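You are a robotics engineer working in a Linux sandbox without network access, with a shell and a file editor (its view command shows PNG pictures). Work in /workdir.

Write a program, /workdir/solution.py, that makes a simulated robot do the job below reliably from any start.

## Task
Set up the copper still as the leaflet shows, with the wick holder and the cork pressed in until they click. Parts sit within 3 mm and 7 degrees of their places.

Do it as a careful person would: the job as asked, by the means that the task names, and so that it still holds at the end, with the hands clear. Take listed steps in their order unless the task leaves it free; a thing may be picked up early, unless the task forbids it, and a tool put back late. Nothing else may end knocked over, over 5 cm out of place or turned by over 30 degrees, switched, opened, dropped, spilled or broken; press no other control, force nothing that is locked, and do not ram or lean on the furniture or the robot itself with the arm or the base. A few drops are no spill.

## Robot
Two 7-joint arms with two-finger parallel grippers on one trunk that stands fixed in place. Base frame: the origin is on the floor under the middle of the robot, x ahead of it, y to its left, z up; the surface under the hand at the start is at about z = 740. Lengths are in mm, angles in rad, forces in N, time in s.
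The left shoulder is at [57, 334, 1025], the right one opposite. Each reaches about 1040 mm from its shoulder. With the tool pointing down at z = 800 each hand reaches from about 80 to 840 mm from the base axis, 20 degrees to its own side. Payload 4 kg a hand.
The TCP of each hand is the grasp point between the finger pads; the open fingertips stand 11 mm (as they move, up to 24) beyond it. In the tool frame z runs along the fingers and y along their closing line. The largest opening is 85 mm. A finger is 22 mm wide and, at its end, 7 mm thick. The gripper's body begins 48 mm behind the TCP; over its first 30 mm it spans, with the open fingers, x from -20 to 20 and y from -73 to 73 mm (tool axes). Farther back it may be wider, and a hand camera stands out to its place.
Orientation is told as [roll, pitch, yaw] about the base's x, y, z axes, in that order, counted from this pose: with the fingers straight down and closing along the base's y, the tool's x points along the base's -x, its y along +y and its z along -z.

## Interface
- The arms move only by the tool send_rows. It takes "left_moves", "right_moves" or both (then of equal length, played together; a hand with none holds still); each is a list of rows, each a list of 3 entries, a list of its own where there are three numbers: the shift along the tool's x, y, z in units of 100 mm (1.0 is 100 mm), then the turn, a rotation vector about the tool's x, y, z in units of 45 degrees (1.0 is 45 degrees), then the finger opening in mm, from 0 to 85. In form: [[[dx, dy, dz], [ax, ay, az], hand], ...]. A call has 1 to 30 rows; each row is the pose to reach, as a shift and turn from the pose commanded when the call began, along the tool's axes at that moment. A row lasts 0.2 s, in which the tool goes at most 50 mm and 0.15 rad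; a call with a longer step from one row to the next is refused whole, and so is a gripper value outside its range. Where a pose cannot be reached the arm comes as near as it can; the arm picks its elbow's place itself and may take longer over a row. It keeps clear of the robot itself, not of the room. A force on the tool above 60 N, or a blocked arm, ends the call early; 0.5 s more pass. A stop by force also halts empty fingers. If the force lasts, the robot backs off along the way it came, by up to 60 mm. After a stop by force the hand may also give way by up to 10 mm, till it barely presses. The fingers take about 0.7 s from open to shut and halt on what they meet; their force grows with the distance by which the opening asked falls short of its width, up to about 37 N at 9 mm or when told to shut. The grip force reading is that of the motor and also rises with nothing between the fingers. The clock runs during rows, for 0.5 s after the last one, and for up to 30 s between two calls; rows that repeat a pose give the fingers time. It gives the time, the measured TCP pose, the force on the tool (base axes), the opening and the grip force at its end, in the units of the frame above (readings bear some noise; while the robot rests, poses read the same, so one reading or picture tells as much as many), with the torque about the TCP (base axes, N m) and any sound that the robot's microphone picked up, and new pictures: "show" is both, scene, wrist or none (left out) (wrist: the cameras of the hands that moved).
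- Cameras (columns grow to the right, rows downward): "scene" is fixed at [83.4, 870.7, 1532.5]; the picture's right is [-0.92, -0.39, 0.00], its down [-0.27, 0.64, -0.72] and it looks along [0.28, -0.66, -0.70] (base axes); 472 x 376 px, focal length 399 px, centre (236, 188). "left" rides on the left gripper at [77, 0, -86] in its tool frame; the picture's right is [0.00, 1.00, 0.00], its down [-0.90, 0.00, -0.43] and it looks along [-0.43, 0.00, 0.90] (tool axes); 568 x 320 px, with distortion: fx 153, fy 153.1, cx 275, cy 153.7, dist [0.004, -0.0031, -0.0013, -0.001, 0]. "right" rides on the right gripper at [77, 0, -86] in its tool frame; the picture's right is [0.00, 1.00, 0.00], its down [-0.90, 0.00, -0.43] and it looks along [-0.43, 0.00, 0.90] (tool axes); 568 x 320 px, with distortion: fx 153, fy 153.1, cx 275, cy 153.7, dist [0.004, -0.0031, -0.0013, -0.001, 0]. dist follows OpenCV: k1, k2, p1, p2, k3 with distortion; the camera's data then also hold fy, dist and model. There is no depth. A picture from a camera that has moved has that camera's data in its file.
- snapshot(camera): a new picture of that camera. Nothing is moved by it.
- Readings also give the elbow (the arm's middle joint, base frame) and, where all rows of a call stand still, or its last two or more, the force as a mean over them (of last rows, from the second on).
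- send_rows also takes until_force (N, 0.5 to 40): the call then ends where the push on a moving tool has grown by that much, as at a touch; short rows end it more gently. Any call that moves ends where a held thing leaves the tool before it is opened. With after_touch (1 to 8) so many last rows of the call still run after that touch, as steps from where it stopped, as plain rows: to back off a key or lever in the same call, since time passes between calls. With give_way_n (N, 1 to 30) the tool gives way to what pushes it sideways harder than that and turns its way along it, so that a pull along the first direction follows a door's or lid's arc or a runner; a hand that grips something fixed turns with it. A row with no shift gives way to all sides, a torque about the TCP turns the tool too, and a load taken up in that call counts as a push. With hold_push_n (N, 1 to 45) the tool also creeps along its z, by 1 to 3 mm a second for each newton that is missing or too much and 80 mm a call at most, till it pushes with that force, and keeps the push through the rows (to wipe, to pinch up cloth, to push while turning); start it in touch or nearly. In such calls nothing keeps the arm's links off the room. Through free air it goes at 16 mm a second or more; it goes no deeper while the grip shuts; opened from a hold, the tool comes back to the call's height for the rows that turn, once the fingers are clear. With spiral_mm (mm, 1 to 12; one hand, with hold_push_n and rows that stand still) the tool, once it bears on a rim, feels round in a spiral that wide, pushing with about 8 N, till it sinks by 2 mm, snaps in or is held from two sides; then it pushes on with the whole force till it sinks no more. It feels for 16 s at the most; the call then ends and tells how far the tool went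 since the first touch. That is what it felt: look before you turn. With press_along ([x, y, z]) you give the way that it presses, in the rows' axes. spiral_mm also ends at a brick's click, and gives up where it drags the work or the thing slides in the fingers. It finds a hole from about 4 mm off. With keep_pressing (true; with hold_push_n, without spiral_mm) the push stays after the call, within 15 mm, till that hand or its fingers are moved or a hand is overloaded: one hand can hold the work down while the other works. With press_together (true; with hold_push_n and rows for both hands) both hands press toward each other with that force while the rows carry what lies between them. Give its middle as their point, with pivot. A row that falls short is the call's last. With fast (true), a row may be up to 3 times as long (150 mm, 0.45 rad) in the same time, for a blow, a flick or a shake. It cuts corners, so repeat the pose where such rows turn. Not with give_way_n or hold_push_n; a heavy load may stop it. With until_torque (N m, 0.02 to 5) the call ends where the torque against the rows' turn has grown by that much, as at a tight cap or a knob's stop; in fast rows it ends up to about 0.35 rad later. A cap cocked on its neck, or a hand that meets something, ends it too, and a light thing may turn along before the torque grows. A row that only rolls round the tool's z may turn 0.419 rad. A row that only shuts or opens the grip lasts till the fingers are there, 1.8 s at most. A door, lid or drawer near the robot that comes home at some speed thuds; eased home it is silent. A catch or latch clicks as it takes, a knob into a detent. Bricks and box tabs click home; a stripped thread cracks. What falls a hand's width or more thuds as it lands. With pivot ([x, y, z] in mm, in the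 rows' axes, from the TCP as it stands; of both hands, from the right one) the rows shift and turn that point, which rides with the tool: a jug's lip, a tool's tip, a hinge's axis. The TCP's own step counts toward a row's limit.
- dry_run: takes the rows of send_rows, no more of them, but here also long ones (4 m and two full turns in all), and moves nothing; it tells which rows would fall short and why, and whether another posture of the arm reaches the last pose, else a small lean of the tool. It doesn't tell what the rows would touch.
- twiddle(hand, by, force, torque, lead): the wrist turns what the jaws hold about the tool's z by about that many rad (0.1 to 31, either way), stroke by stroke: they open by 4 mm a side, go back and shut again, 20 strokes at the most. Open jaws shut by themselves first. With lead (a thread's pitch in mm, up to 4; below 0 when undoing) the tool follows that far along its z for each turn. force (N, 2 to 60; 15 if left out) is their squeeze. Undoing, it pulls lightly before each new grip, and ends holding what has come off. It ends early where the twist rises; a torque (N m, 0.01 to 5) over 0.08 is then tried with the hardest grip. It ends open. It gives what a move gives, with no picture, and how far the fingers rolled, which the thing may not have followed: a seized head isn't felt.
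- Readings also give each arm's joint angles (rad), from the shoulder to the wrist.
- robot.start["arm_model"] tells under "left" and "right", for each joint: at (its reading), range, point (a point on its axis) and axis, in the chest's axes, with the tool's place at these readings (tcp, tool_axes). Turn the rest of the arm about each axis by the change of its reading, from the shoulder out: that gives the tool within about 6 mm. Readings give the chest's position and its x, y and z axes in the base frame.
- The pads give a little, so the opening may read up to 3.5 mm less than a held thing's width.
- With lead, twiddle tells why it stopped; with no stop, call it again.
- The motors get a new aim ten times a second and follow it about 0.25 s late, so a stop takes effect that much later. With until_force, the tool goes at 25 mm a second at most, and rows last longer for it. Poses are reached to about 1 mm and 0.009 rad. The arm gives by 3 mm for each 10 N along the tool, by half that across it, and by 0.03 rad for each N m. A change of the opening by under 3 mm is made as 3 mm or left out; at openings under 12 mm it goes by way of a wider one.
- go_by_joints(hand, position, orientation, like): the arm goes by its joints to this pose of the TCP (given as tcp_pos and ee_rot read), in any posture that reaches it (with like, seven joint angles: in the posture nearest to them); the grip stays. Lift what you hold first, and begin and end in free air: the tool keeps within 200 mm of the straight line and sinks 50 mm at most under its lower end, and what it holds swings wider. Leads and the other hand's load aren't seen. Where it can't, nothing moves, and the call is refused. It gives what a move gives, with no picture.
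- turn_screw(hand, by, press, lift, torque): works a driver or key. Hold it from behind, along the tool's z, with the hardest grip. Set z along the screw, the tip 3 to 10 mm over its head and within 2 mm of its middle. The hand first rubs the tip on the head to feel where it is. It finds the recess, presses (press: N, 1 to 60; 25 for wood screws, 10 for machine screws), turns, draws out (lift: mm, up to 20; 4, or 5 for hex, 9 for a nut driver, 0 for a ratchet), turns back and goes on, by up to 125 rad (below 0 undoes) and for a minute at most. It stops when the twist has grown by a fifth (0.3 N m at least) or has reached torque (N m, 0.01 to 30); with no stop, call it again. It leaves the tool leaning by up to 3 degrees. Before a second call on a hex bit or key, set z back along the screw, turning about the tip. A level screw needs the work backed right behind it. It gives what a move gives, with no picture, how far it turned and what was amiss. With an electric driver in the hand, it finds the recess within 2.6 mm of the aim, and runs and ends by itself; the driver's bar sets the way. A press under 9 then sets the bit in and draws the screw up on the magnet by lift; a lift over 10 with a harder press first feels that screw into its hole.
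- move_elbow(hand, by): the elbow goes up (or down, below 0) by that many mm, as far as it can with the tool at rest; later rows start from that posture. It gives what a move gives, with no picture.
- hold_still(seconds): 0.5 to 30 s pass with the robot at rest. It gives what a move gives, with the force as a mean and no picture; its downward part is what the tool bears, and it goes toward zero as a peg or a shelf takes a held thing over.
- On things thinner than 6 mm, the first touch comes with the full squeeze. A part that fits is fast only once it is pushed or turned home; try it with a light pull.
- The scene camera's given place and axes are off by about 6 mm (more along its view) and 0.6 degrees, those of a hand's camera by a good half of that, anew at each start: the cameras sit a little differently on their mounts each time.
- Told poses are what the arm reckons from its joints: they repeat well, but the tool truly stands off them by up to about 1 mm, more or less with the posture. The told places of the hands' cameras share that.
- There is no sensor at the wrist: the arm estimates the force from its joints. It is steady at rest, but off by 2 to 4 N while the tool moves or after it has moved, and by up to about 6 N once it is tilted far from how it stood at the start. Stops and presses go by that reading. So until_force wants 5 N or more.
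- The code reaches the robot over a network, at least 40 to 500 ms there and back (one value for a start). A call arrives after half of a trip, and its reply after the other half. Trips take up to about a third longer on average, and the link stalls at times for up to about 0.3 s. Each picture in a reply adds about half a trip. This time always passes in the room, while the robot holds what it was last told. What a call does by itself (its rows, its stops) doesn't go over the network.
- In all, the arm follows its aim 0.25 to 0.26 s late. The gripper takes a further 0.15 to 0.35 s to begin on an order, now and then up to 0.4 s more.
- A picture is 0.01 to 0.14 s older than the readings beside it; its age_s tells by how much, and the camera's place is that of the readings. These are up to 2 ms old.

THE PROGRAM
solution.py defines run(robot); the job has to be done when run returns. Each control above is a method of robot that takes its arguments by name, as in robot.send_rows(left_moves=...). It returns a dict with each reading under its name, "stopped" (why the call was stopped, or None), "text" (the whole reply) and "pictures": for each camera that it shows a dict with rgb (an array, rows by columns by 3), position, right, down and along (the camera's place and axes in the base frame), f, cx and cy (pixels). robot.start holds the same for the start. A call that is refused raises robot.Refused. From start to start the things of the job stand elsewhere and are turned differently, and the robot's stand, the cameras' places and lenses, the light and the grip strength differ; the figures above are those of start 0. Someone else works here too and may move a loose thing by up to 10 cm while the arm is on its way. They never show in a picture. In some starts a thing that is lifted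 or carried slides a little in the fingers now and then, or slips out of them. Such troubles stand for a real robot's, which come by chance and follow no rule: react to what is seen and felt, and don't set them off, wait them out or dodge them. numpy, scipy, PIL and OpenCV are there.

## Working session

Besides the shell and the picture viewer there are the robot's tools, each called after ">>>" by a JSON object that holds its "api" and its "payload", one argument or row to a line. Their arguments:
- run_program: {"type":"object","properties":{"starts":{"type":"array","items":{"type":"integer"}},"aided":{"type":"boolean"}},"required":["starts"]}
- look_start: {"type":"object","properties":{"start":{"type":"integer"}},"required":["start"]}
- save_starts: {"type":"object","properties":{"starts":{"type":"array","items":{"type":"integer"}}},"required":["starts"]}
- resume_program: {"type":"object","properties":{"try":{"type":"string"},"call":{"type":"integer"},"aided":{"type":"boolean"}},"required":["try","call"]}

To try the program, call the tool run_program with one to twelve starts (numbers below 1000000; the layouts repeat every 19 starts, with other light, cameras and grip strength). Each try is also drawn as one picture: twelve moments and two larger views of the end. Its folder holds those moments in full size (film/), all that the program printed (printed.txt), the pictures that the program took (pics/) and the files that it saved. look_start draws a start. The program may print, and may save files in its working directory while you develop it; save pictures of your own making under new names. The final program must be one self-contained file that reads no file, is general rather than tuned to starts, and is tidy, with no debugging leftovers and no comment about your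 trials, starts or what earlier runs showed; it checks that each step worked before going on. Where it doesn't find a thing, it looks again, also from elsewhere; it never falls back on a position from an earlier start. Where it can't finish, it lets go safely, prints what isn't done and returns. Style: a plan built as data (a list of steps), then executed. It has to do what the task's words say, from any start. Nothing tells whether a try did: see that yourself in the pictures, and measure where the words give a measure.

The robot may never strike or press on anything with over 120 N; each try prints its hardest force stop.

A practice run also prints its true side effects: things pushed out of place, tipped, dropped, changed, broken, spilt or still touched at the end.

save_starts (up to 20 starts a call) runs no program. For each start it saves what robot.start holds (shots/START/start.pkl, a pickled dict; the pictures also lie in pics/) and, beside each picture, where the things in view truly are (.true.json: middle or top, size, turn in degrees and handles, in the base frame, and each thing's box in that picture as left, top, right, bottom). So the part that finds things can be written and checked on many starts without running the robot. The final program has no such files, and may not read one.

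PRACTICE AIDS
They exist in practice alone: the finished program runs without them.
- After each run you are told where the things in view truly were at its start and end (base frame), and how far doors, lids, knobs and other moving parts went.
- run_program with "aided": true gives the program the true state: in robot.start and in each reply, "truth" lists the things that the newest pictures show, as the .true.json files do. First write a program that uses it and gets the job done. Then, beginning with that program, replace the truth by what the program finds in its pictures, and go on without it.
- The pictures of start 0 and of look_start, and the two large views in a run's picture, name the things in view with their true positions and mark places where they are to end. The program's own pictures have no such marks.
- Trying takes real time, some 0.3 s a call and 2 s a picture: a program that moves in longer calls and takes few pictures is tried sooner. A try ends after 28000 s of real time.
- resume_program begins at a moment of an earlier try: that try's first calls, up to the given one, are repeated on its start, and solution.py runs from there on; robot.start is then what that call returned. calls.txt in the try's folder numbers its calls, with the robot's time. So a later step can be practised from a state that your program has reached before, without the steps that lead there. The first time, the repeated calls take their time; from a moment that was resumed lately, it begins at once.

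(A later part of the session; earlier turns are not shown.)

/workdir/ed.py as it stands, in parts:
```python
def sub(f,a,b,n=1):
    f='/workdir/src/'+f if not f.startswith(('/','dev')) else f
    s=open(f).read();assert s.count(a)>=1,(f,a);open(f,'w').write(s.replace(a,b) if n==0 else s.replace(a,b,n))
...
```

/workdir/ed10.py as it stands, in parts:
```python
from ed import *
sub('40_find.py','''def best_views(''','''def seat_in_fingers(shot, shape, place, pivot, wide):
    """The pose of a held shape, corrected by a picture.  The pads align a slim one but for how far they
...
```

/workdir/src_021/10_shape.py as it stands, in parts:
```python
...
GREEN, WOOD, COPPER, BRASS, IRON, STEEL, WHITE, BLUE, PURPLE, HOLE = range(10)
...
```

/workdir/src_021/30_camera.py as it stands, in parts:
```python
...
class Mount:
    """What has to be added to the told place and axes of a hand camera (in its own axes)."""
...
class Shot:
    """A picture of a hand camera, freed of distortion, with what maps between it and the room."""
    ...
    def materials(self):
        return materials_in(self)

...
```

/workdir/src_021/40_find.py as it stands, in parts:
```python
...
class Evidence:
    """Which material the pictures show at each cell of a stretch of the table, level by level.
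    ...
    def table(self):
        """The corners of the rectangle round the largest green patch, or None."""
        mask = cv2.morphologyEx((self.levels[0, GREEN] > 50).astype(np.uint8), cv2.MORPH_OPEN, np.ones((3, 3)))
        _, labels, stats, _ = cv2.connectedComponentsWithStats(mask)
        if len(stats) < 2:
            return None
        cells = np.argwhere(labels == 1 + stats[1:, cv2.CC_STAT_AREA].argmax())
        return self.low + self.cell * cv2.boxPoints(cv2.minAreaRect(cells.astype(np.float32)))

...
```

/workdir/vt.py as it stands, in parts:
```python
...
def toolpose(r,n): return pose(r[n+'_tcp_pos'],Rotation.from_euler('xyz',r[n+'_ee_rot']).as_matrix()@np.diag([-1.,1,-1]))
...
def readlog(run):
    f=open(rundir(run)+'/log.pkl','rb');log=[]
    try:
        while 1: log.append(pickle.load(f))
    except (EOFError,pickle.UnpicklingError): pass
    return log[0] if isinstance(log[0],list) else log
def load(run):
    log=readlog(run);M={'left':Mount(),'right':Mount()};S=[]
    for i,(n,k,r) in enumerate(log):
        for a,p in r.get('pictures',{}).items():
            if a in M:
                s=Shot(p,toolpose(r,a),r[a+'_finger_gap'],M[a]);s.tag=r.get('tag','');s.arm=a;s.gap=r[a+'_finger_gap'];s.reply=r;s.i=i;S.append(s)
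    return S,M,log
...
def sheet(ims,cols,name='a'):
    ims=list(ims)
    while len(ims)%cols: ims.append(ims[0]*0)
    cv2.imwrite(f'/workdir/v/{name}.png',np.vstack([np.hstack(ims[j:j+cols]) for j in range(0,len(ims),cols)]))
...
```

```bash
cd /workdir; cat src/70_survey.py src/65_search.py; cat runs/021_start403/notes.txt; cat cl.py st.py; python3 cl.py 021_start403 0 20
```

```text
# ---------------------------------------------------------------- getting to know the table

def best_fit(evidence, shots, shape, rest, period, outline=None, count=4):
    """Of a large shape's likeliest places the one where its edges fit best, as (quality, pose)."""
    found = [(0.0, None)]
    for score, place in evidence.matches(shape, rest, period, count):
        place, support = fit(outline or shape, place, shots, 15 * ON_TABLE + 0.1 * TURNING, spreads=(4, 3, 2, 1.5, 1))
        found.append((score + support, place))
    return max(found, key=lambda pair: pair[0])


class Crew:
    """Both hands, and what is known of the room."""

    def __init__(self, robot):
        self.link = Link(robot)
        self.hands = [Hand(self.link, "left"), Hand(self.link, "right")]
        self.hands[0].other, self.hands[1].other = self.hands[::-1]
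        self.room = None
        self.fitted = []           # the parts that sit on the board
        self.unracked = set()      # those that have left their racks
        self.doubted = set()       # those that have been given up for lost before
        self.haunts = {}           # for a part, the holes that it may have fallen into
        self.chance = np.random.default_rng(0)

    def others(self, thing):
        return [other for other in self.room.things.values() if other is not thing]

    def nearest(self, point):
        return sorted(self.hands, key=lambda hand: np.linalg.norm(point[:2] - hand.chain.shoulder[:2]))

    def overview(self):
        """Finds the table, the leaflet and the board from high above."""
        shots = [hand.look() for hand in self.hands]
        for hand in self.hands:
            hand.settle_elbow(hand.home)
            shots.append(hand.look())
        for slant in (0.6, 0.9, 0.3):
            self.know_table(Evidence(shots, (0, -1000), (1400, 1100), 6, 0).table())
            middle = self.room.table.mean(0)
            for hand in self.hands:
                shots.append(hand.look_at(np.r_[middle + (120, 130 * hand.side), TABLE + 60], 450, slant, -0.4 * hand.side))
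            evidence = Evidence(shots, (0, -1000), (1400, 1100), 6, 110)
            self.know_table(evidence.table())
            evidence.rule_out(~evidence.inside(self.room.table))
            upright, leaflet = best_fit(evidence, shots, LEAFLET_FOOT, pose(yaw=-0.7) @ LEAFLET_REST, 1.4, LEAFLET)
            flat, board = best_fit(evidence, shots, BOARD, np.eye(4), 2 * np.pi)
            note("overview", self.room.table.min(0).round(), self.room.table.max(0).round(), round(upright, 2), leaflet[:2, 3].round(), round(flat, 2), board[:2, 3].round(), round(np.degrees(yaw_of(board))))  # DEV
            if min(upright, flat) > 0.55:
                self.room.add(Thing("leaflet", LEAFLET, leaflet, 8))
                self.room.add(Thing("board", BOARD, board))
                self.room.floor = TABLE + TALLEST
                return
        raise Trouble("the board or the leaflet is not to be seen")

    def know_table(self, table):
        if table is None:
            raise Trouble("the table is not to be seen")
        self.room = Room(table)
        for hand in self.hands:
            hand.room = self.room

    def move_board(self, place):
        """The board is at this place, and with it all that sits on it."""
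        board, place = self.room.things["board"], pose((*place[:2, 3], TABLE), yaw=yaw_of(place))
        for thing in (self.room.things[name] for name in self.fitted):
            thing.put(place @ inverse(board.pose) @ thing.pose)
        board.put(place)

    def find_board(self, hand):
        """Finds the board anew, from high above."""
        board = self.room.things["board"]
        shots = [hand.look_at(board.middle, 420, slant) for slant in (0.0, 0.5)]
        evidence = Evidence(shots, board.middle[:2] - 330, board.middle[:2] + 330, 6, 110)
        quality, place = best_fit(evidence, shots, BOARD, np.eye(4), WHOLE)
        note("seek", "board", round(quality, 2), place[:2, 3] - board.pose[:2, 3]) if place is not None else 0  # DEV
        if quality < 0.55:
            raise Trouble("the board is not to be seen")
        self.move_board(place @ pose(yaw=np.pi * (place[:3, 0] @ board.pose[:3, 0] < 0)))

    def calibrate(self, hand):
        """Corrects how the hand's camera sits, by views of the board from several sides."""
        board = self.room.things["board"]
        for more in (0, 0.3, -0.3):
            bearing = np.arctan2(*(board.middle - hand.chain.shoulder)[1::-1]) + more
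            shots = [hand.look_at(board.middle, 210, slant, bearing + hand.side * yaw)
                     for yaw, slant in ((0.6, 0.7), (1.6, 0.15), (3.0, 0.0), (4.4, 0.3), (5.5, 0.55))]
            fits = []
            for flip in (0, np.pi):
                hand.mount.fix = np.eye(4)
                place, support = fit(BOARD, board.pose @ pose(yaw=flip), shots, 10 * ON_TABLE + 0.05 * TURNING,
                                     mount=hand.mount, spreads=(9, 7, 6, 5, 4, 3, 2, 1.5, 1, 1, 0.7))
                fits.append((support, place, hand.mount.fix))
            support, place, hand.mount.fix = max(fits, key=first)
            note("calibrate", [round(f[0], 2) for f in fits], place[:2, 3].round(1), hand.mount.fix[:3, 3].round(1), np.degrees(turn_vector(hand.mount.fix[:3, :3])).round(2))  # DEV
            if support > 0.5:
                self.move_board(place)
                return shots
            hand.mount.fix = np.eye(4)
            self.find_board(hand)
        raise Trouble(f"the {hand.name} camera's views of the board do not agree")

    def scan(self, hand, scatter=0.0):
        """Pictures from above of the hand's half of the table, from places that are scattered by so much."""
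        low, high = self.room.table.min(0), self.room.table.max(0)
        leaflet, shots = self.room.things["leaflet"], []
        for column, y in enumerate((low[1] + high[1]) / 2 + hand.side * np.array([95, 290, 485])):
            for x in (low[0] + np.array([90, 275, 460]))[::1 if column % 2 else -1]:
                target = np.r_[(x, y) + self.chance.uniform(-scatter, scatter, 2), TABLE + 20]
                behind, beside, _ = carry(inverse(pose(leaflet.pose[:3, 3], yaw=yaw_of(leaflet.pose))), target)
                if abs(beside) < 210 and behind > -40:
                    target[0] -= behind + 40
                shots.append(hand.look_at(target, 235))
        return shots

    def recognise(self, shots, anyhow, low=(0, -2000), high=(2000, 2000)):
        """Enters those of the missing things that these pictures show within a stretch of the table:
        in their usual rests, or else lying anyhow, which takes a close look."""
        room, known = self.room, self.room.things.values()
        evidence = Evidence(shots, np.maximum(low, room.table.min(0) - (50, 0)), np.minimum(high, room.table.max(0)),
                            2.5, TALLEST, known, room.table)
        if not anyhow:
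            evidence.rule_out(evidence.inside(room.things["board"].body.points))
        racks = {name: racked(name, self.unracked) for name in room.missing if name in RACKS}
        for _, whole in identify(racks, evidence, shots, known):
            rack, parts = RACKS[whole.name]
            room.add(Thing(whole.name, rack, whole.pose))
            for name in sorted(parts.keys() - self.unracked):
                room.add(Thing(name, KINDS[name].shape, whole.pose @ pose(parts[name])))
        loose = {name: KINDS[name] for name in room.missing if name in KINDS}
        if not anyhow:
            for _, thing in identify(loose, evidence, shots, known):
                room.add(thing)
            return
        guesses, tried = [], []
        for name, kind in loose.items():
            guesses += guesses_for(name, kind, evidence, shots, known, True)
            fits = [home_in(kind, place, shots, known) for place in self.haunts.get(name, ())]
            guesses += [(quality, Thing(name, kind.shape, place)) for quality, place in fits if quality > LIKELY]
        for _, thing in sorted(guesses, key=first, reverse=True):
            settled = [other for other in tried if other.name == thing.name or other in known]
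            if thing.name in room.missing and len(tried) < 3 * len(loose) and not any(overlap(thing, o) for o in settled):
                note("seek", thing.name, round(_, 2), thing.middle, np.degrees(tilt_of(thing.pose)).round())  # DEV
                tried.append(thing)
                with contextlib.suppress(Trouble):
                    self.examine(thing)

    def examine(self, thing):
        """Looks at a part from close by and from several sides to tell how it lies."""
        hand, kind = self.nearest(thing.middle)[0], KINDS[thing.name]
        bearing = np.arctan2(*(thing.middle - hand.chain.shoulder)[1::-1]) + self.chance.uniform(-0.4, 0.4)
        shots = [hand.look_at(thing.middle, 110 + thing.shape.reach, slant, bearing + hand.side * yaw)
                 for slant, yaw in ((0.65, 0.7), (0.0, 2.0), (0.65, 3.6))]
        haunts = [place for place in self.haunts.get(thing.name, ())
                  if np.linalg.norm(carry(place, thing.shape.middle) - thing.middle) < thing.shape.reach]
        quality, place = lie_of(kind, [thing.pose, *haunts], shots, self.others(thing))
        note("examine", thing.name, round(quality, 2), carry(place, thing.shape.middle), "moved", carry(place, thing.shape.middle) - thing.middle, "tilt", np.degrees([tilt_of(thing.pose), tilt_of(place), np.arccos(min(1, place[:3, 2] @ thing.pose[:3, 2]))]).round(), show=[(thing.name, place)], shots=3, before=thing.pose)  # DEV
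        if quality < SURE - 0.04 or overlap(Thing(thing.name, thing.shape, place), self.room.things["leaflet"]):
            self.room.lose(thing)
            raise Trouble(f"the {thing.name} is not where it seemed to be")
        thing.put(place)
        self.room.add(thing)

    def rack_of(self, name):
        """The name of the rack that a part still stands in, or else its own."""
        return next((rack for rack, (_, parts) in RACKS.items() if name in parts.keys() - self.unracked), name)

    def lose(self, thing):
        """Gives a thing up for lost; the first time, together with the rack that it stands in."""
        if thing.name in self.doubted:
            self.unracked.add(thing.name)
        self.doubted.add(thing.name)
        whole = self.room.things.get(self.rack_of(thing.name), thing)
        for name in [name for name in self.room.things if self.rack_of(name) == whole.name]:
            del self.room.things[name]
        self.room.lose(whole)

    def take_stock(self, shots):
        """Gives up for lost what one of these pictures shows not to be in its place on the table."""
        for name in [name for name in [*RACKS, *LOOSE] if name not in [*self.fitted, *self.doubted]]:
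            thing = self.room.things.get(name)
            if thing and any(gone_from(shot, thing, self.others(thing)) for shot in shots):
                self.lose(thing)

    def seek(self):
        """Looks for the missing things: round where they were, then all over the table."""
        room = self.room
        for name, around in list(room.missing.items()):
            if around is None or name not in room.missing:
                continue
            hand, bearing = self.nearest(around)[0], self.chance.uniform(0, WHOLE)
            offsets = [(0, 0, 0), *(turn(UP * bearing) @ offset for offset in thirds(80))]
            shots = [hand.look_at(np.r_[(around + offset)[:2], TABLE + 20], 235) for offset in offsets]
            self.take_stock(shots)
            self.recognise(shots, True, around[:2] - 220, around[:2] + 220)
        for scatter in (30, 60):
            if room.missing:
                self.recognise([shot for hand in self.hands for shot in self.scan(hand, scatter)], True)
        note("TROUBLE", "not found", *room.missing) if room.missing else 0  # DEV
        room.missing, room.floor = {}, TABLE + 15

    def survey(self):
        """Finds all that is on the table."""
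        self.overview()
        shots = [shot for hand in self.hands[::-1] for shot in self.calibrate(hand) + self.scan(hand)]
        self.room.missing = dict.fromkeys([*RACKS, *LOOSE])
        self.recognise(shots, False)
        self.take_stock(shots)


# ---------------------------------------------------------------- telling the parts apart

ON_TABLE = np.array([1, 1, 0, 0, 0, 0])
TURNING = np.array([0, 0, 0, 0, 0, 1])
FAINT, LIKELY, SURE, PLAIN = 0.22, 0.33, 0.45, 0.68      # qualities of a match


def home_in(kind, place, shots, hiders, leans=False):
    """From a rough place of a part that rests, or else leans, to the true one; returns the quality (up to 1) and the pose."""
    shape, turns = kind.shape, kind.period_at(place) > 0
    shots = best_views(shots, carry(place, shape.points), 3)
    suits, place = slide(shape, place, shots, 6 + shape.reach / 4, hiders)
    if suits < 0.15:
        return 0.0, place
    if turns:
        centre = carry(place, shape.centre)
        place = max((slide(shape, moved(place, TURNING * yaw * min(0.3, 12 / shape.reach), centre), shots, 5, hiders)
                     for yaw in (-1, -0.5, 0, 0.5, 1)), key=first)[1]
    slack = 4 * ON_TABLE + 0.15 * TURNING * turns + leans * np.array([0, 0, 6, 0.2, 0.2, 0])
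    place, support = fit(shape, place, shots, slack, hiders, (4, 3) * leans + (2.5, 2, 1.5, 1, 1))
    return (support + slide(shape, place, shots, 0, hiders)[0]) / 2, place


def fit_widely(shape, place, shots, hiders, turns, span):
    """Fits a shape to pictures, the first from above.  As like edges lie side by side, it also starts from turns
    and from shifts by up to the span.  Returns the pose, at the height that it had, and the share of edges that fit."""
    middle = carry(place, shape.middle)

    def tried(start):
        found, support = fit(shape, start, shots, (3, 3, 2, 0, 0, 0.1 * turns), hiders)
        ray = carry(found, shape.middle) - shots[0].eye      # a picture tells the way to a thing better than how far it is
        level = shifted(found, ray / ray[2] * (place - found)[2, 3])
        far = np.linalg.norm(carry(level, shape.middle) - middle)
        return support + 0.3 * slide(shape, found, shots, 0, hiders)[0] - 0.06 * far / span, level, support

    ring = [np.array([np.cos(a), np.sin(a), 0, 0, 0, 0]) for a in np.arange(6) * np.pi / 3]
    twists = [TURNING * yaw * min(0.2, 9 / shape.reach) for yaw in (-3, -2, -1, 1, 2, 3) if turns]
    best = tried(place)
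    for motions in ([span * way for way in ring], twists, [span / 2 * way for way in ring], twists[2:4]):
        start = best[1]
        best = max([best, *(tried(moved(start, motion, carry(start, shape.centre))) for motion in motions)], key=first)
    return best[1:]


def grounds_at(spot, reach, things):
    """The heights that a part of this reach may lie on with its centre at a spot: the table's or a wooden block's."""
    for thing in wooden_and_other(things)[0]:
        block, local = thing.shape.blocks[0], carry(inverse(thing.pose), spot)
        outside = np.maximum(block.low - local, local - block.high)[:2].max()
        if outside < reach / 2:
            return [TABLE + block.high[2]] + [TABLE] * bool(outside > 0)
    return [TABLE]


def poses_at(kind, rests, spot, shots, hiders, count=3):
    """The few ways of resting with its centre near a spot that suit the pictures best."""
    shots, tried = best_views(shots, spot + kind.shape.points - kind.shape.centre, 2), []
    for rest, ground in itertools.product(rests, grounds_at(spot, kind.shape.reach, hiders)):
        for yaw in np.arange(0, kind.period_at(rest) + 0.01, min(0.55, 20 / kind.shape.reach)):
            place = pose(yaw=yaw) @ rest
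            place[:3, 3] += np.r_[(spot - carry(place, kind.shape.centre))[:2], ground]
            tried.append(slide(kind.shape, place, shots, 6 + kind.shape.reach / 3, hiders))
            if len(tried) > 3 and max(tried, key=first)[0] < 0:
                break
    return [place for _, place in sorted(tried, key=first)[-count:]]


def guesses_for(name, kind, evidence, shots, hiders, anyhow=False):
    """Places where a part may be, in one of its usual rests or else anyhow, as (quality, thing)."""
    places, rests = [], kind.rests if anyhow else kind.usual
    for rest in rests:
        places += [place for score, place in evidence.matches(kind.shape, rest, kind.period_at(rest), 3) if score > 0.04]
    spots = []
    for centre in [carry(place, kind.shape.centre) for place in places] + evidence.spots(2 + anyhow):
        if all(np.linalg.norm((centre - spot)[:2]) > max(12, kind.shape.reach / 2) for spot in spots):
            spots.append(centre)
    if anyhow or kind.shape.reach < 40 and len(rests) > 1:
        places += [place for spot in spots for place in poses_at(kind, rests, spot, shots, hiders)]
    else:
        places += [moved(place, TURNING * np.pi, carry(place, kind.shape.centre))
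                   for place in places if kind.period_at(place) > THIRD]
    fits = [home_in(kind, place, shots, hiders) for place in places]
    guesses = [(quality, Thing(name, kind.shape, place)) for quality, place in fits if quality > (FAINT if anyhow else LIKELY)]
    taken = wooden_and_other(hiders)[1] if anyhow else hiders
    return [guess for guess in guesses if not any(overlap(guess[1], other) for other in taken)]


class Silhouettes:
    """What stands out in a shape's colours round a spot, on a coarse grid for each picture, to try many poses on."""

    def __init__(self, shape, spot, shots, hiders):
        self.shape, self.spot, self.views = shape, spot, []
        self.points = np.random.default_rng(0).permutation(np.c_[shape.points, np.ones(len(shape.points))])[:500].T
        wooden, other = wooden_and_other(hiders)
        other += [Thing(thing.name, Shape(*thing.shape.lathes), thing.pose) for thing in wooden]
        cell = max(np.sqrt(len(shape.points) / 110), 1.2)
        self.side = side = int((2.4 * shape.reach + 24) / cell)
        grid = np.stack(np.meshgrid(*[(np.arange(2 * side) + 0.5) / 2] * 2, [1.0]), -1).reshape(-1, 3)
        for shot in shots:
            way, scale = unit(spot - shot.eye), np.linalg.norm(spot - shot.eye) / cell
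            lens = np.array([[scale, 0, side / 2], [0, scale, side / 2], [0, 0, 1]]) @ [*across(way), way]
            beyond = shot.eye + 2000 * unit(grid @ np.linalg.inv(lens).T)
            pixels, on_wood = shot.project(beyond), hidden(beyond, shot.eye, wooden)
            clear = shot.sees(pixels) & ~hidden(beyond, shot.eye, other)
            shown = shot.materials[tuple(np.round(pixels).astype(int).T[::-1] * clear)] / 255
            shown[on_wood, GREEN], shown[on_wood, WOOD] = shown[on_wood][:, [GREEN, WOOD]].sum(1), 0
            own = shown[:, np.setdiff1d(shape.materials, (-1, HOLE))].sum(1).clip(0, 1)
            stands_out = (1.2 * own + 0.3 - 0.7 * shown[:, GREEN]).clip(0, 1)
            shares = np.c_[clear * stands_out, clear].reshape(side, 2, side, 2, 2).mean((1, 3))
            shares[[0, -1]] = shares[:, [0, -1]] = 0
            self.views.append((lens @ np.c_[np.eye(3), -shot.eye], np.float32(shares.reshape(-1, 2))))

    def scores(self, places):
        """For each pose, how far the shape's silhouettes coincide with what stands out."""
        both, either = 0.0, 1.0
        for matrix, shares in self.views:
            flat = np.float32(matrix @ places) @ np.float32(self.points)
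            u, v = np.moveaxis((flat[:, :2] / flat[:, 2:]).astype(np.int32).clip(0, self.side - 1), 1, 0)
            covered = np.zeros((len(places), len(shares)), np.float32)
            np.put_along_axis(covered, v * self.side + u, 1, 1)
            shared, solid = (covered @ shares).T
            both, either = both + shared, either + solid + shares[:, 0].sum() - shared
        return both / either

    def search(self, starts, count, litter=8):
        """The few poses that coincide best, bred by ever smaller changes from some starts and many chance ones."""
        chance, centre = np.random.default_rng(0), self.shape.centre
        places = np.array([*starts, *(pose(self.spot - r @ centre, r) for r in Rotation.random(240, 0).as_matrix())])
        for size in np.geomspace(1, 0.06, 24):
            tried = np.repeat(places, litter, 0)
            changes = size * chance.normal(size=(len(tried), 6)) * chance.uniform(0.2, 1, (len(tried), 1))
            changes[::litter] = 0
            centres = tried[:, :3] @ np.r_[centre, 1] + changes[:, :3] * (4 + self.shape.reach / 8)
            tried[:, :3, :3] = Rotation.from_rotvec(0.45 * changes[:, 3:]).as_matrix() @ tried[:, :3, :3]
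            tried[:, :3, 3] = centres - tried[:, :3, :3] @ centre
            tried[:, 2, 3] += (TABLE - (tried[:, 2] @ self.points).min(1)).clip(0)
            scores = self.scores(tried).reshape(-1, litter)
            best = np.argsort(-scores.max(1))[:max(int(0.88 * len(scores)), 12)]
            places = tried[litter * best + scores[best].argmax(1)]
        return places[:count]


def lie_of(kind, places, shots, hiders):
    """How a part lies that close views show at about the first of these places, as (quality, pose)."""
    def ranked(starts, leans=False):
        fits = [home_in(kind, start, shots, hiders, leans) for start in starts]
        return sorted((((2 * quality + coincidence(kind.shape, place, shots, hiders)) / 3, place)
                       for quality, place in fits), key=first, reverse=True)

    spot = carry(places[0], kind.shape.centre)
    found = ranked([*places, *(place for rest in kind.rests for place in poses_at(kind, [rest], spot, shots, hiders, 2))])
    found = ranked([moved(place, TURNING * yaw, carry(place, kind.shape.centre))
                    for _, place in found[:4] for yaw in (0, np.pi)])[0]
    if found[0] < PLAIN:
        silhouettes = Silhouettes(kind.shape, carry(found[1], kind.shape.centre), shots, hiders)
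        leaning = ranked([found[1], places[0], *silhouettes.search([found[1], *places], 5)], True)[0]
        note("leaning", round(found[0], 2), round(leaning[0], 2))  # DEV
        if leaning[0] > found[0] + 0.045:
            found = leaning
    if kind.reversible and tilt_of(found[1]) > np.pi / 2:
        return found[0], found[1] @ moved(np.eye(4), (0, 0, 0, 0, np.pi, 0), kind.shape.middle * UP)
    return found


def overlap(one, other):
    """Whether the middle of the smaller of two things lies within the larger one, seen from above."""
    small, large = sorted((one, other), key=lambda thing: thing.shape.reach)
    hull = cv2.convexHull(np.ascontiguousarray(large.body.points[:, :2]))
    return cv2.pointPolygonTest(hull, tuple(map(float, small.middle[:2])), True) > -2 - 1.5 * large.margin


def identify(kinds, evidence, shots, known):
    """Finds parts of these named kinds one by one, the surest first; returns them as (quality, thing)."""
    found, guesses, known = [], {}, list(known)
    while True:
        missing = [name for name in kinds if all(name != thing.name for _, thing in found)]
        for name in missing:
            if name not in guesses:
                guesses[name] = guesses_for(name, kinds[name], evidence, shots, known)
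        if not any(guesses[name] for name in missing):
            return found
        found.append(max((guess for name in missing for guess in guesses[name]), key=first))
        known.append(found[-1][1])
        known[-1].q = (found[-1][0], sorted([(round(g[0], 2), g[1].name) for n in missing for g in guesses[n] if overlap(g[1], known[-1]) and (g[1].name != known[-1].name or g[1].pose[:3, 2] @ known[-1].pose[:3, 2] < 0.9 or 'rack' in g[1].name and g[1].pose[:3, 0] @ known[-1].pose[:3, 0] < 0.9)])[-1:])  # DEV
        evidence.rule_out(evidence.inside(known[-1].body.points))
        guesses = {name: [guess for guess in guesses[name] if not overlap(guess[1], known[-1])] for name in missing}
        if max((guess[0] for rest in guesses.values() for guess in rest), default=0) < SURE + 0.1:
            guesses = {name: rest for name, rest in guesses.items() if rest and max(rest, key=first)[0] > SURE}


def gone_from(shot, thing, hiders):
    """Whether a picture has a good view of a thing's place and does not show it there."""
    points, way = carry(thing.pose, thing.shape.points[::7]), shot.eye - thing.middle
    if np.linalg.norm(way) > 200 + 5 * thing.shape.reach or unit(way)[2] < 0.6:
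        return False
    if (shot.sees(shot.project(points)) & ~hidden(points, shot.eye, hiders)).mean() < 0.7:
        return False
    return slide(thing.shape, thing.pose, [shot], 5, hiders)[0] < 0.05
18 END fitted 0 cpu 1 t 48.8
# python3 cl.py RUN from to : list calls
from vt import *
log=readlog(sys.argv[1]);n=0;lo,hi=int(sys.argv[2]),int(sys.argv[3])
np.set_printoptions(precision=1,floatmode='fixed')
for name,k,r in log:
    if name=='note':
        if lo<=n<=hi and (len(sys.argv)>4 or k['what']!='hold'): print('   #',k['line'][:130])
        continue
    n+=name!='start'
    if lo<=n<=hi and name!='snapshot':
        h='left' if 'left_moves' in k or k.get('hand')=='left' else 'right';rows=k.get(h+'_moves',[])
        print(n,name[:6],h[0],len(rows),{a:b for a,b in k.items() if a in('until_force','hold_push_n','spiral_mm')},(np.array(rows[-1][0])*100 if rows else ''),'->',np.array(r[h+'_tcp_pos']),'F',np.array(r[h+'_force']),'g',r[h+'_finger_gap'],'t',r['t'],(r['stopped'] or '')[:45],[l for l in r['text'].split('\n') if l.startswith('heard') or 'reach' in l])
# a Builder on the fake robot in the state of a note of a run
from t24 import *
from nv import shape_of
def crew_at(run,n0):
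    log=readlog(run);n=0
    for name,k,r in log:
        if name=='note':
            if k['state']: st=k['state']
            if n>=n0: break
        else: n+=name!='start'
    f,c=prep(int(run.split('start')[1])%19);s=f.start=log[0][2];f.r.update(s);f.r['stopped']=None
    for h in c.hands:
        h.chain=f.ch[h.name]=Chain(s['arm_model'][h.name],np.array(s['chest position']));h.settle_elbow(h.home)
    c.know_table(st['table']);R=c.room;R.floor=TABLE+15
    for nm,p in st['things'].items(): R.add(Thing(nm,shape_of(nm),p,8*(nm=='leaflet')))
    for s in PLAN:
        if s.part in R.things and np.linalg.norm((R.things[s.part].pose-c.nominal(s.part))[:3,3])<6: c.fitted.append(s.part);c.unracked.add(s.part)
    return f,c
step_of=lambda n:next(s for s in PLAN if s.part==n)
0 start r 0 {}  -> [ 502.6 -207.2 1019.9] F [0.0 0.0 0.0] g 85.2 t 0.0  []
3 go_by_ l 0 {}  -> [ 344.0  400.3 1070.1] F [-1.0 -1.7  0.2] g 85.2 t 4.4  []
5 go_by_ r 0 {}  -> [ 344.7 -290.2 1070.3] F [-0.2 -0.5  0.6] g 85.2 t 8.9  []
7 go_by_ r 0 {}  -> [ 662.5 -247.5 1444.1] F [-2.6  0.4  0.6] g 85.2 t 13.3  []
8 send_r l 23 {} [-104.1 -157.2  -37.8] -> [ 502.1  504.7 1108.1] F [-1.8 -1.7 -0.8] g 85.2 t 18.8  []
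9 send_r l 12 {} [ 67.5  61.7 -41.2] -> [ 584.0  558.4 1128.4] F [-0.7 -0.9 -0.2] g 85.2 t 22.0  []
10 go_by_ l 0 {}  -> [ 584.3  558.2 1127.4] F [-1.5  0.2  0.3] g 85.2 t 24.8  []
12 send_r l 23 {} [  80.2 -157.8   -4.2] -> [ 455.3  441.7 1096.2] F [-0.8 -1.5  0.1] g 85.2 t 31.5  []
13 send_r l 17 {} [-118.4   16.1   14.0] -> [ 344.8  400.3 1069.8] F [-1.3 -0.8 -1.2] g 85.2 t 35.7  []
14 go_by_ l 0 {}  -> [ 650.4  476.7 1443.5] F [0.4 1.9 1.2] g 85.2 t 39.3  []
15 go_by_ r 0 {}  -> [ 344.7 -289.7 1070.2] F [ 0.3 -0.2  1.3] g 85.2 t 42.9  []
16 send_r r 1 {} [  0.0   0.0 -10.2] -> [ 344.5 -289.9 1080.3] F [-0.3  0.3  0.4] g 85.2 t 44.0  []
17 send_r r 1 {} [ 0.0  0.0 10.2] -> [ 344.7 -289.7 1069.7] F [0.5 0.1 0.8] g 85.2 t 45.0  []
18 go_by_ r 0 {}  -> [ 663.0 -247.3 1444.3] F [-1.2  0.2  0.6] g 85.2 t 48.8  []
   # 18 END fitted 0 cpu 1 t 48.8
```

View /workdir/runs/021_start403/film.png

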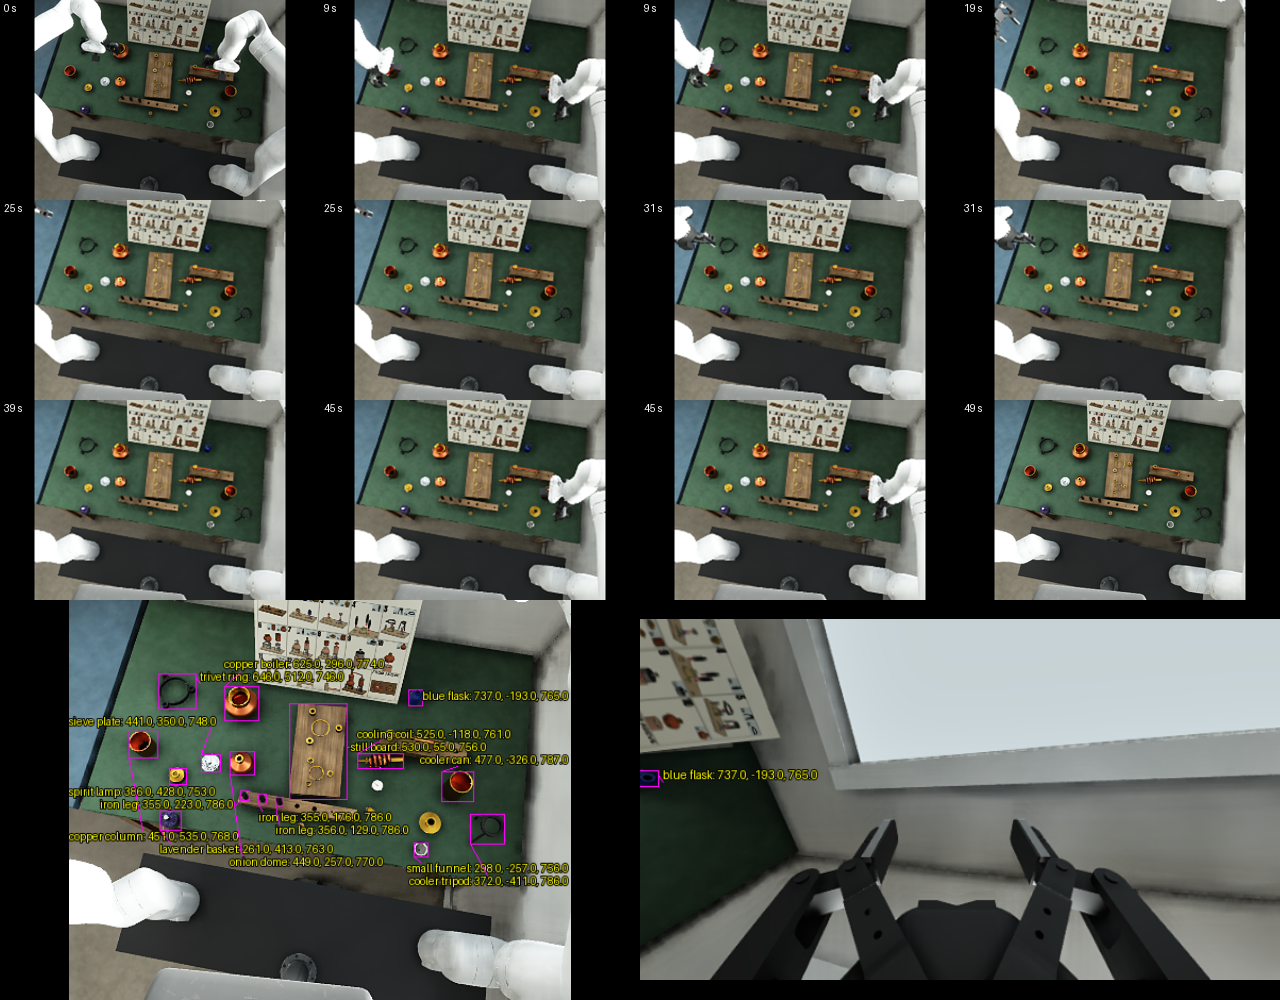

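```bash
cd /workdir && export OMP_NUM_THREADS=1 OPENBLAS_NUM_THREADS=1; cat vt.py; grep -h overview runs/021_*/notes.txt; cat > t104.py <<'E'
from vt import *
log=readlog(sys.argv[1]);shots=[]
for name,k,r in log:
    if name=='snapshot' and len(shots)<6:
        a=k['camera'];shots.append(Shot(r['pictures'][a],toolpose(r,a),85,Mount()))
ev=Evidence(shots[:4],(0,-1000),(1400,1100),6,0);print(ev.table())
g=np.uint8(ev.levels[0,GREEN].clip(0)*2)[::-1,::-1]
ims=[s.rgb for s in shots[:4]]+[np.uint8(np.dstack([s.materials[...,GREEN]]*3)) for s in shots[:4]]+[cv2.resize(np.dstack([g]*3),(568,320))]
sheet(ims,3)
E
python3 t104.py 021_start403
```

```text
import pickle,glob,sys,time
import numpy as np
np.set_printoptions(precision=2,suppress=True,linewidth=160)
for f in sorted(glob.glob('/workdir/src/[0-9]*.py')): exec(compile(open(f).read(),f,'exec'))
def toolpose(r,n): return pose(r[n+'_tcp_pos'],Rotation.from_euler('xyz',r[n+'_ee_rot']).as_matrix()@np.diag([-1.,1,-1]))
def rundir(run): return (glob.glob(f'/workdir/runs/{run}')+glob.glob(f'/workdir/runs/{run}_*'))[0]
def readlog(run):
    f=open(rundir(run)+'/log.pkl','rb');log=[]
    try:
        while 1: log.append(pickle.load(f))
    except (EOFError,pickle.UnpicklingError): pass
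    return log[0] if isinstance(log[0],list) else log
def load(run):
    log=readlog(run);M={'left':Mount(),'right':Mount()};S=[]
    for i,(n,k,r) in enumerate(log):
        for a,p in r.get('pictures',{}).items():
            if a in M:
                s=Shot(p,toolpose(r,a),r[a+'_finger_gap'],M[a]);s.tag=r.get('tag','');s.arm=a;s.gap=r[a+'_finger_gap'];s.reply=r;s.i=i;S.append(s)
    return S,M,log
def overlay(shot,items,centre=None,size=60,out=420,gain=1.0):
    c=shot.project(carry(items[0][1],items[0][0].middle) if centre is None else np.array(centre,float))
    k=out/size;A=np.array([[k,0,out/2-k*c[0]],[0,k,out/2-k*c[1]]])
    im=cv2.warpAffine(shot.rgb[...,::-1],A,(out,out),flags=cv2.INTER_CUBIC)
    im=np.clip(255*(im/255.)**0.75*gain,0,255).astype('u1')
    for sh,pl in items:
        e=carry(inverse(pl),shot.eye)
        P,_,w=sh.outline(e,pl[2,:3],np.linalg.norm(e-sh.middle)/153/k*7)
        for (u,v),q in zip(shot.project(carry(pl,P))@A[:,:2].T+A[:,2],w):
            if abs(u)<5000 and abs(v)<5000: cv2.circle(im,(int(u*8),int(v*8)),7,(255,255,0) if q>.5 else (255,0,255),-1,cv2.LINE_AA,3)
    return im
def sheet(ims,cols,name='a'):
    ims=list(ims)
    while len(ims)%cols: ims.append(ims[0]*0)
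    cv2.imwrite(f'/workdir/v/{name}.png',np.vstack([np.hstack(ims[j:j+cols]) for j in range(0,len(ims),cols)]))
def note(*a,**k): pass
def said(r): return ''
def OFFSET(): return np.zeros(3)
14 overview [ 292.0 -573.0] [992.0 629.0] 1.01 [754.0 137.0] 0.93 [582.0  16.0] -87
14 overview [ 402.0 -676.0] [1086.0  518.0] 0.87 [857.0 -90.0] 1.0 [650.0 -78.0] -90
14 overview [ 252.0 -472.0] [948.0 728.0] 0.88 [725.0  54.0] 0.9 [531.0 112.0] -5
14 overview [ 246.0 -574.0] [954.0 620.0] 1.1 [686.0 -46.0] 1.02 [521.0  22.0] -81
14 overview [ 402.0 -472.0] [1092.0  722.0] 0.67 [859.0  35.0] 0.91 [657.0 107.0] -100
14 overview [ 252.0 -628.0] [942.0 566.0] 0.86 [700.0 -17.0] 0.95 [588.0 -30.0] 94
18 overview [ 354.0 -628.0] [1038.0  572.0] 0.8 [815.0  95.0] 1.07 [597.0 -40.0] -85
14 overview [ 354.0 -520.0] [1044.0  662.0] 0.93 [804.0  -6.0] 0.94 [581.0  85.0] -92
14 overview [ 252.0 -628.0] [942.0 572.0] 0.82 [728.0 -72.0] 0.89 [528.0 -37.0] -91
[[252.  74.]
 [948.  74.]
 [948. 668.]
 [252. 668.]]
```

View /workdir/v/a.png

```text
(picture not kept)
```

```bash
cd /workdir; export OMP_NUM_THREADS=1 OPENBLAS_NUM_THREADS=1; cat > ed11.py <<'E'
from ed import *
sub('40_find.py','round the largest green patch, or None','round the large green patches, or None')
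sub('40_find.py','''        cells = np.argwhere(labels == 1 + stats[1:, cv2.CC_STAT_AREA].argmax())
''','''        areas = stats[1:, cv2.CC_STAT_AREA]
        cells = np.argwhere(np.isin(labels, 1 + np.flatnonzero(areas > areas.max() / 12)))
''')
E
python3 ed11.py; cat > t105.py <<'E'
# first table estimate in all runs
from vt import *
for d in sorted(glob.glob('runs/01[5-9]_*')+glob.glob('runs/02*')):
    try: f=open(d+'/log.pkl','rb')
    except: continue
    shots=[]
    try:
      while len(shots)<4:
        name,k,r=pickle.load(f)
        if name=='snapshot': a=k['camera'];shots.append(Shot(r['pictures'][a],toolpose(r,a),85,Mount()))
    except EOFError: continue
    ev=Evidence(shots,(0,-1000),(1400,1100),6,0);T=ev.table()
    mask=cv2.morphologyEx((ev.levels[0, GREEN] > 50).astype(np.uint8), cv2.MORPH_OPEN, np.ones((3, 3)))
    st=cv2.connectedComponentsWithStats(mask)[2][1:,4]
    print(d[5:],np.ptp(T,axis=0).round(),np.sort(st)[::-1][:3],end=' | ')
E
python3 t105.py
```

```text
015_start1035 [ 720. 1200.] [15819   100    62] | 015_start19 [ 684. 1188.] [15259    28    21] | 015_start20 [ 696. 1200.] [15761    21    12] | 015_start22 [ 696. 1188.] [15417   115] | 015_start27 [ 722. 1210.] [15313] | 015_start30 [ 702. 1206.] [16158    61] | 015_start32 [ 727. 1232.] [15258    58] | 015_start34 [ 712. 1215.] [15417   107    15] | 016_start100 [ 684. 1194.] [15395   104    32] | 016_start102 [ 715. 1212.] [15497    57] | 016_start105 [ 696. 1194.] [14383   106    44] | 016_start106 [ 711. 1202.] [16086    52] | 016_start108 [ 690. 1182.] [14839    95] | 016_start110 [ 678. 1188.] [8171 6928   99] | 016_start95 [ 690. 1194.] [15590   114    27] | 016_start98 [ 678. 1194.] [15474   105] | 017_start200 [ 684. 1188.] [14107   113    42] | 017_start201 [ 708. 1206.] [15834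    19] | 017_start202 [ 690. 1200.] [15055   124    12] | 017_start203 [ 695. 1202.] [14652    15    12] | 017_start204 [ 690. 1188.] [15408   113    58] | 017_start205 [ 708. 1194.] [15720   106     9] | 017_start206 [ 699. 1203.] [14750   104    18] | 017_start207 [ 702. 1200.] [15923   112    52] | 018_start300 [ 711. 1198.] [15035    50    37] | 018_start301 [ 684. 1182.] [14359   102    25] | 018_start302 [ 690. 1200.] [16153   107    42] | 018_start303 [ 706. 1209.] [15773   122    53] | 018_start304 [ 696. 1182.] [15196   107    56] | 018_start305 [ 696. 1182.] [15883     9] | 018_start306 [ 711. 1215.] [15601   108    17] | 018_start307 [ 696. 1194.] [15657   106    16] | 019_start308 [ 696. 1194.] [15772    19] | 019_start309 [ 696. 1194.] [15627   104    60] | 019_start310 [ 708. 1200.] [15588   121    31] | 019_start311 [ 701. 1200.] [15010   118    45] | 019_start312 [ 684. 1194.] [14280   103    15] | 019_start313 [ 684. 1200.] [15568   109    43] | 019_start314 [ 693. 1200.] [13831    49] | 019_start315 [ 684. 1188.] [15340   113    48] | 020_start380 [ 702. 1200.] [15944    46] | 020_start381 [ 696. 1200.] [15486    15    12] | 020_start382 [ 696. 1188.] [15419   109    33] | 020_start383 [ 690. 1194.] [15837     9] | 020_start384 [ 697. 1206.] [15647   106] | 020_start385 [ 690. 1188.] [15024   107    37] | 020_start386 [ 708. 1209.] [15559   110    24] | 020_start387 [ 709. 1213.] [15617] | 020_start388 [ 710. 1198.] [14640    93    30] | 020_start398 [ 720. 1206.] [15514   122    53] | 021_start389 [ 696. 1204.] [15573   112] | 021_start390 [ 696. 1200.] [14409    43] | 021_start391 [ 708. 1200.] [16170   123    31] | 021_start392 [ 702. 1206.] [15594    44     9] | 021_start393 [ 690. 1188.] [14708    97] | 021_start394 [ 696. 1194.] [15085   116    35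] | 021_start395 [ 696. 1200.] [8230 7143   98] | 021_start396 [ 678. 1182.] [14396   124    97] | 021_start397 [ 690. 1200.] [15476   107    56] | 021_start403 [ 696. 1194.] [8121 6848  110] | 
```

```bash
cd /workdir; sed -n '/STEP can/,$p' runs/021_start394/notes.txt | cut -c1-170
```

```text
348 STEP can
353 sight board 0.85 [-0.3 -2.1  0.1] -0.8
353 sight tripod 0.7 [0.4 0.0 0.0] 0.0
353 parent tripod [-0.1 -0.3]
357 sight can 0.71 [-1.5  0.7  0.0] 0.0
357 plan  right [0.8 0.0 0.1] tilts [0.0 0.0] w 58.4 73.4 73.4
359 hover 0.79 [-0.0 -0.3  0.0]
361 grip [ 0.0 -0.3 -0.5] [ 0.1 -0.4 -1.0] gap 0.1 [-1.4  0.1  0.9]
361 gripped
363 hold  gap 0.1
364 TROUBLE the can slipped out of the fingers
374 seek can 0.42 [375.2   7.6 795.3] 90.0
384 leaning 0.17 0.18
384 examine can 0.17 [433.3  60.3 795.3] moved [58.0 52.7  0.0] tilt [ 90.0  90.0 122.0]
427 seek can 0.22 [ 672.7 -175.3  787.0] 0.0
433 leaning 0.49 0.68
433 examine can 0.68 [ 690.2 -199.9  769.0] moved [ 17.5 -24.6 -18.0] tilt [ 0.0 89.0 89.0]
480 TROUBLE not found can
571 TROUBLE not found can
575 END fitted 10 cpu 129 t 1170.2
```

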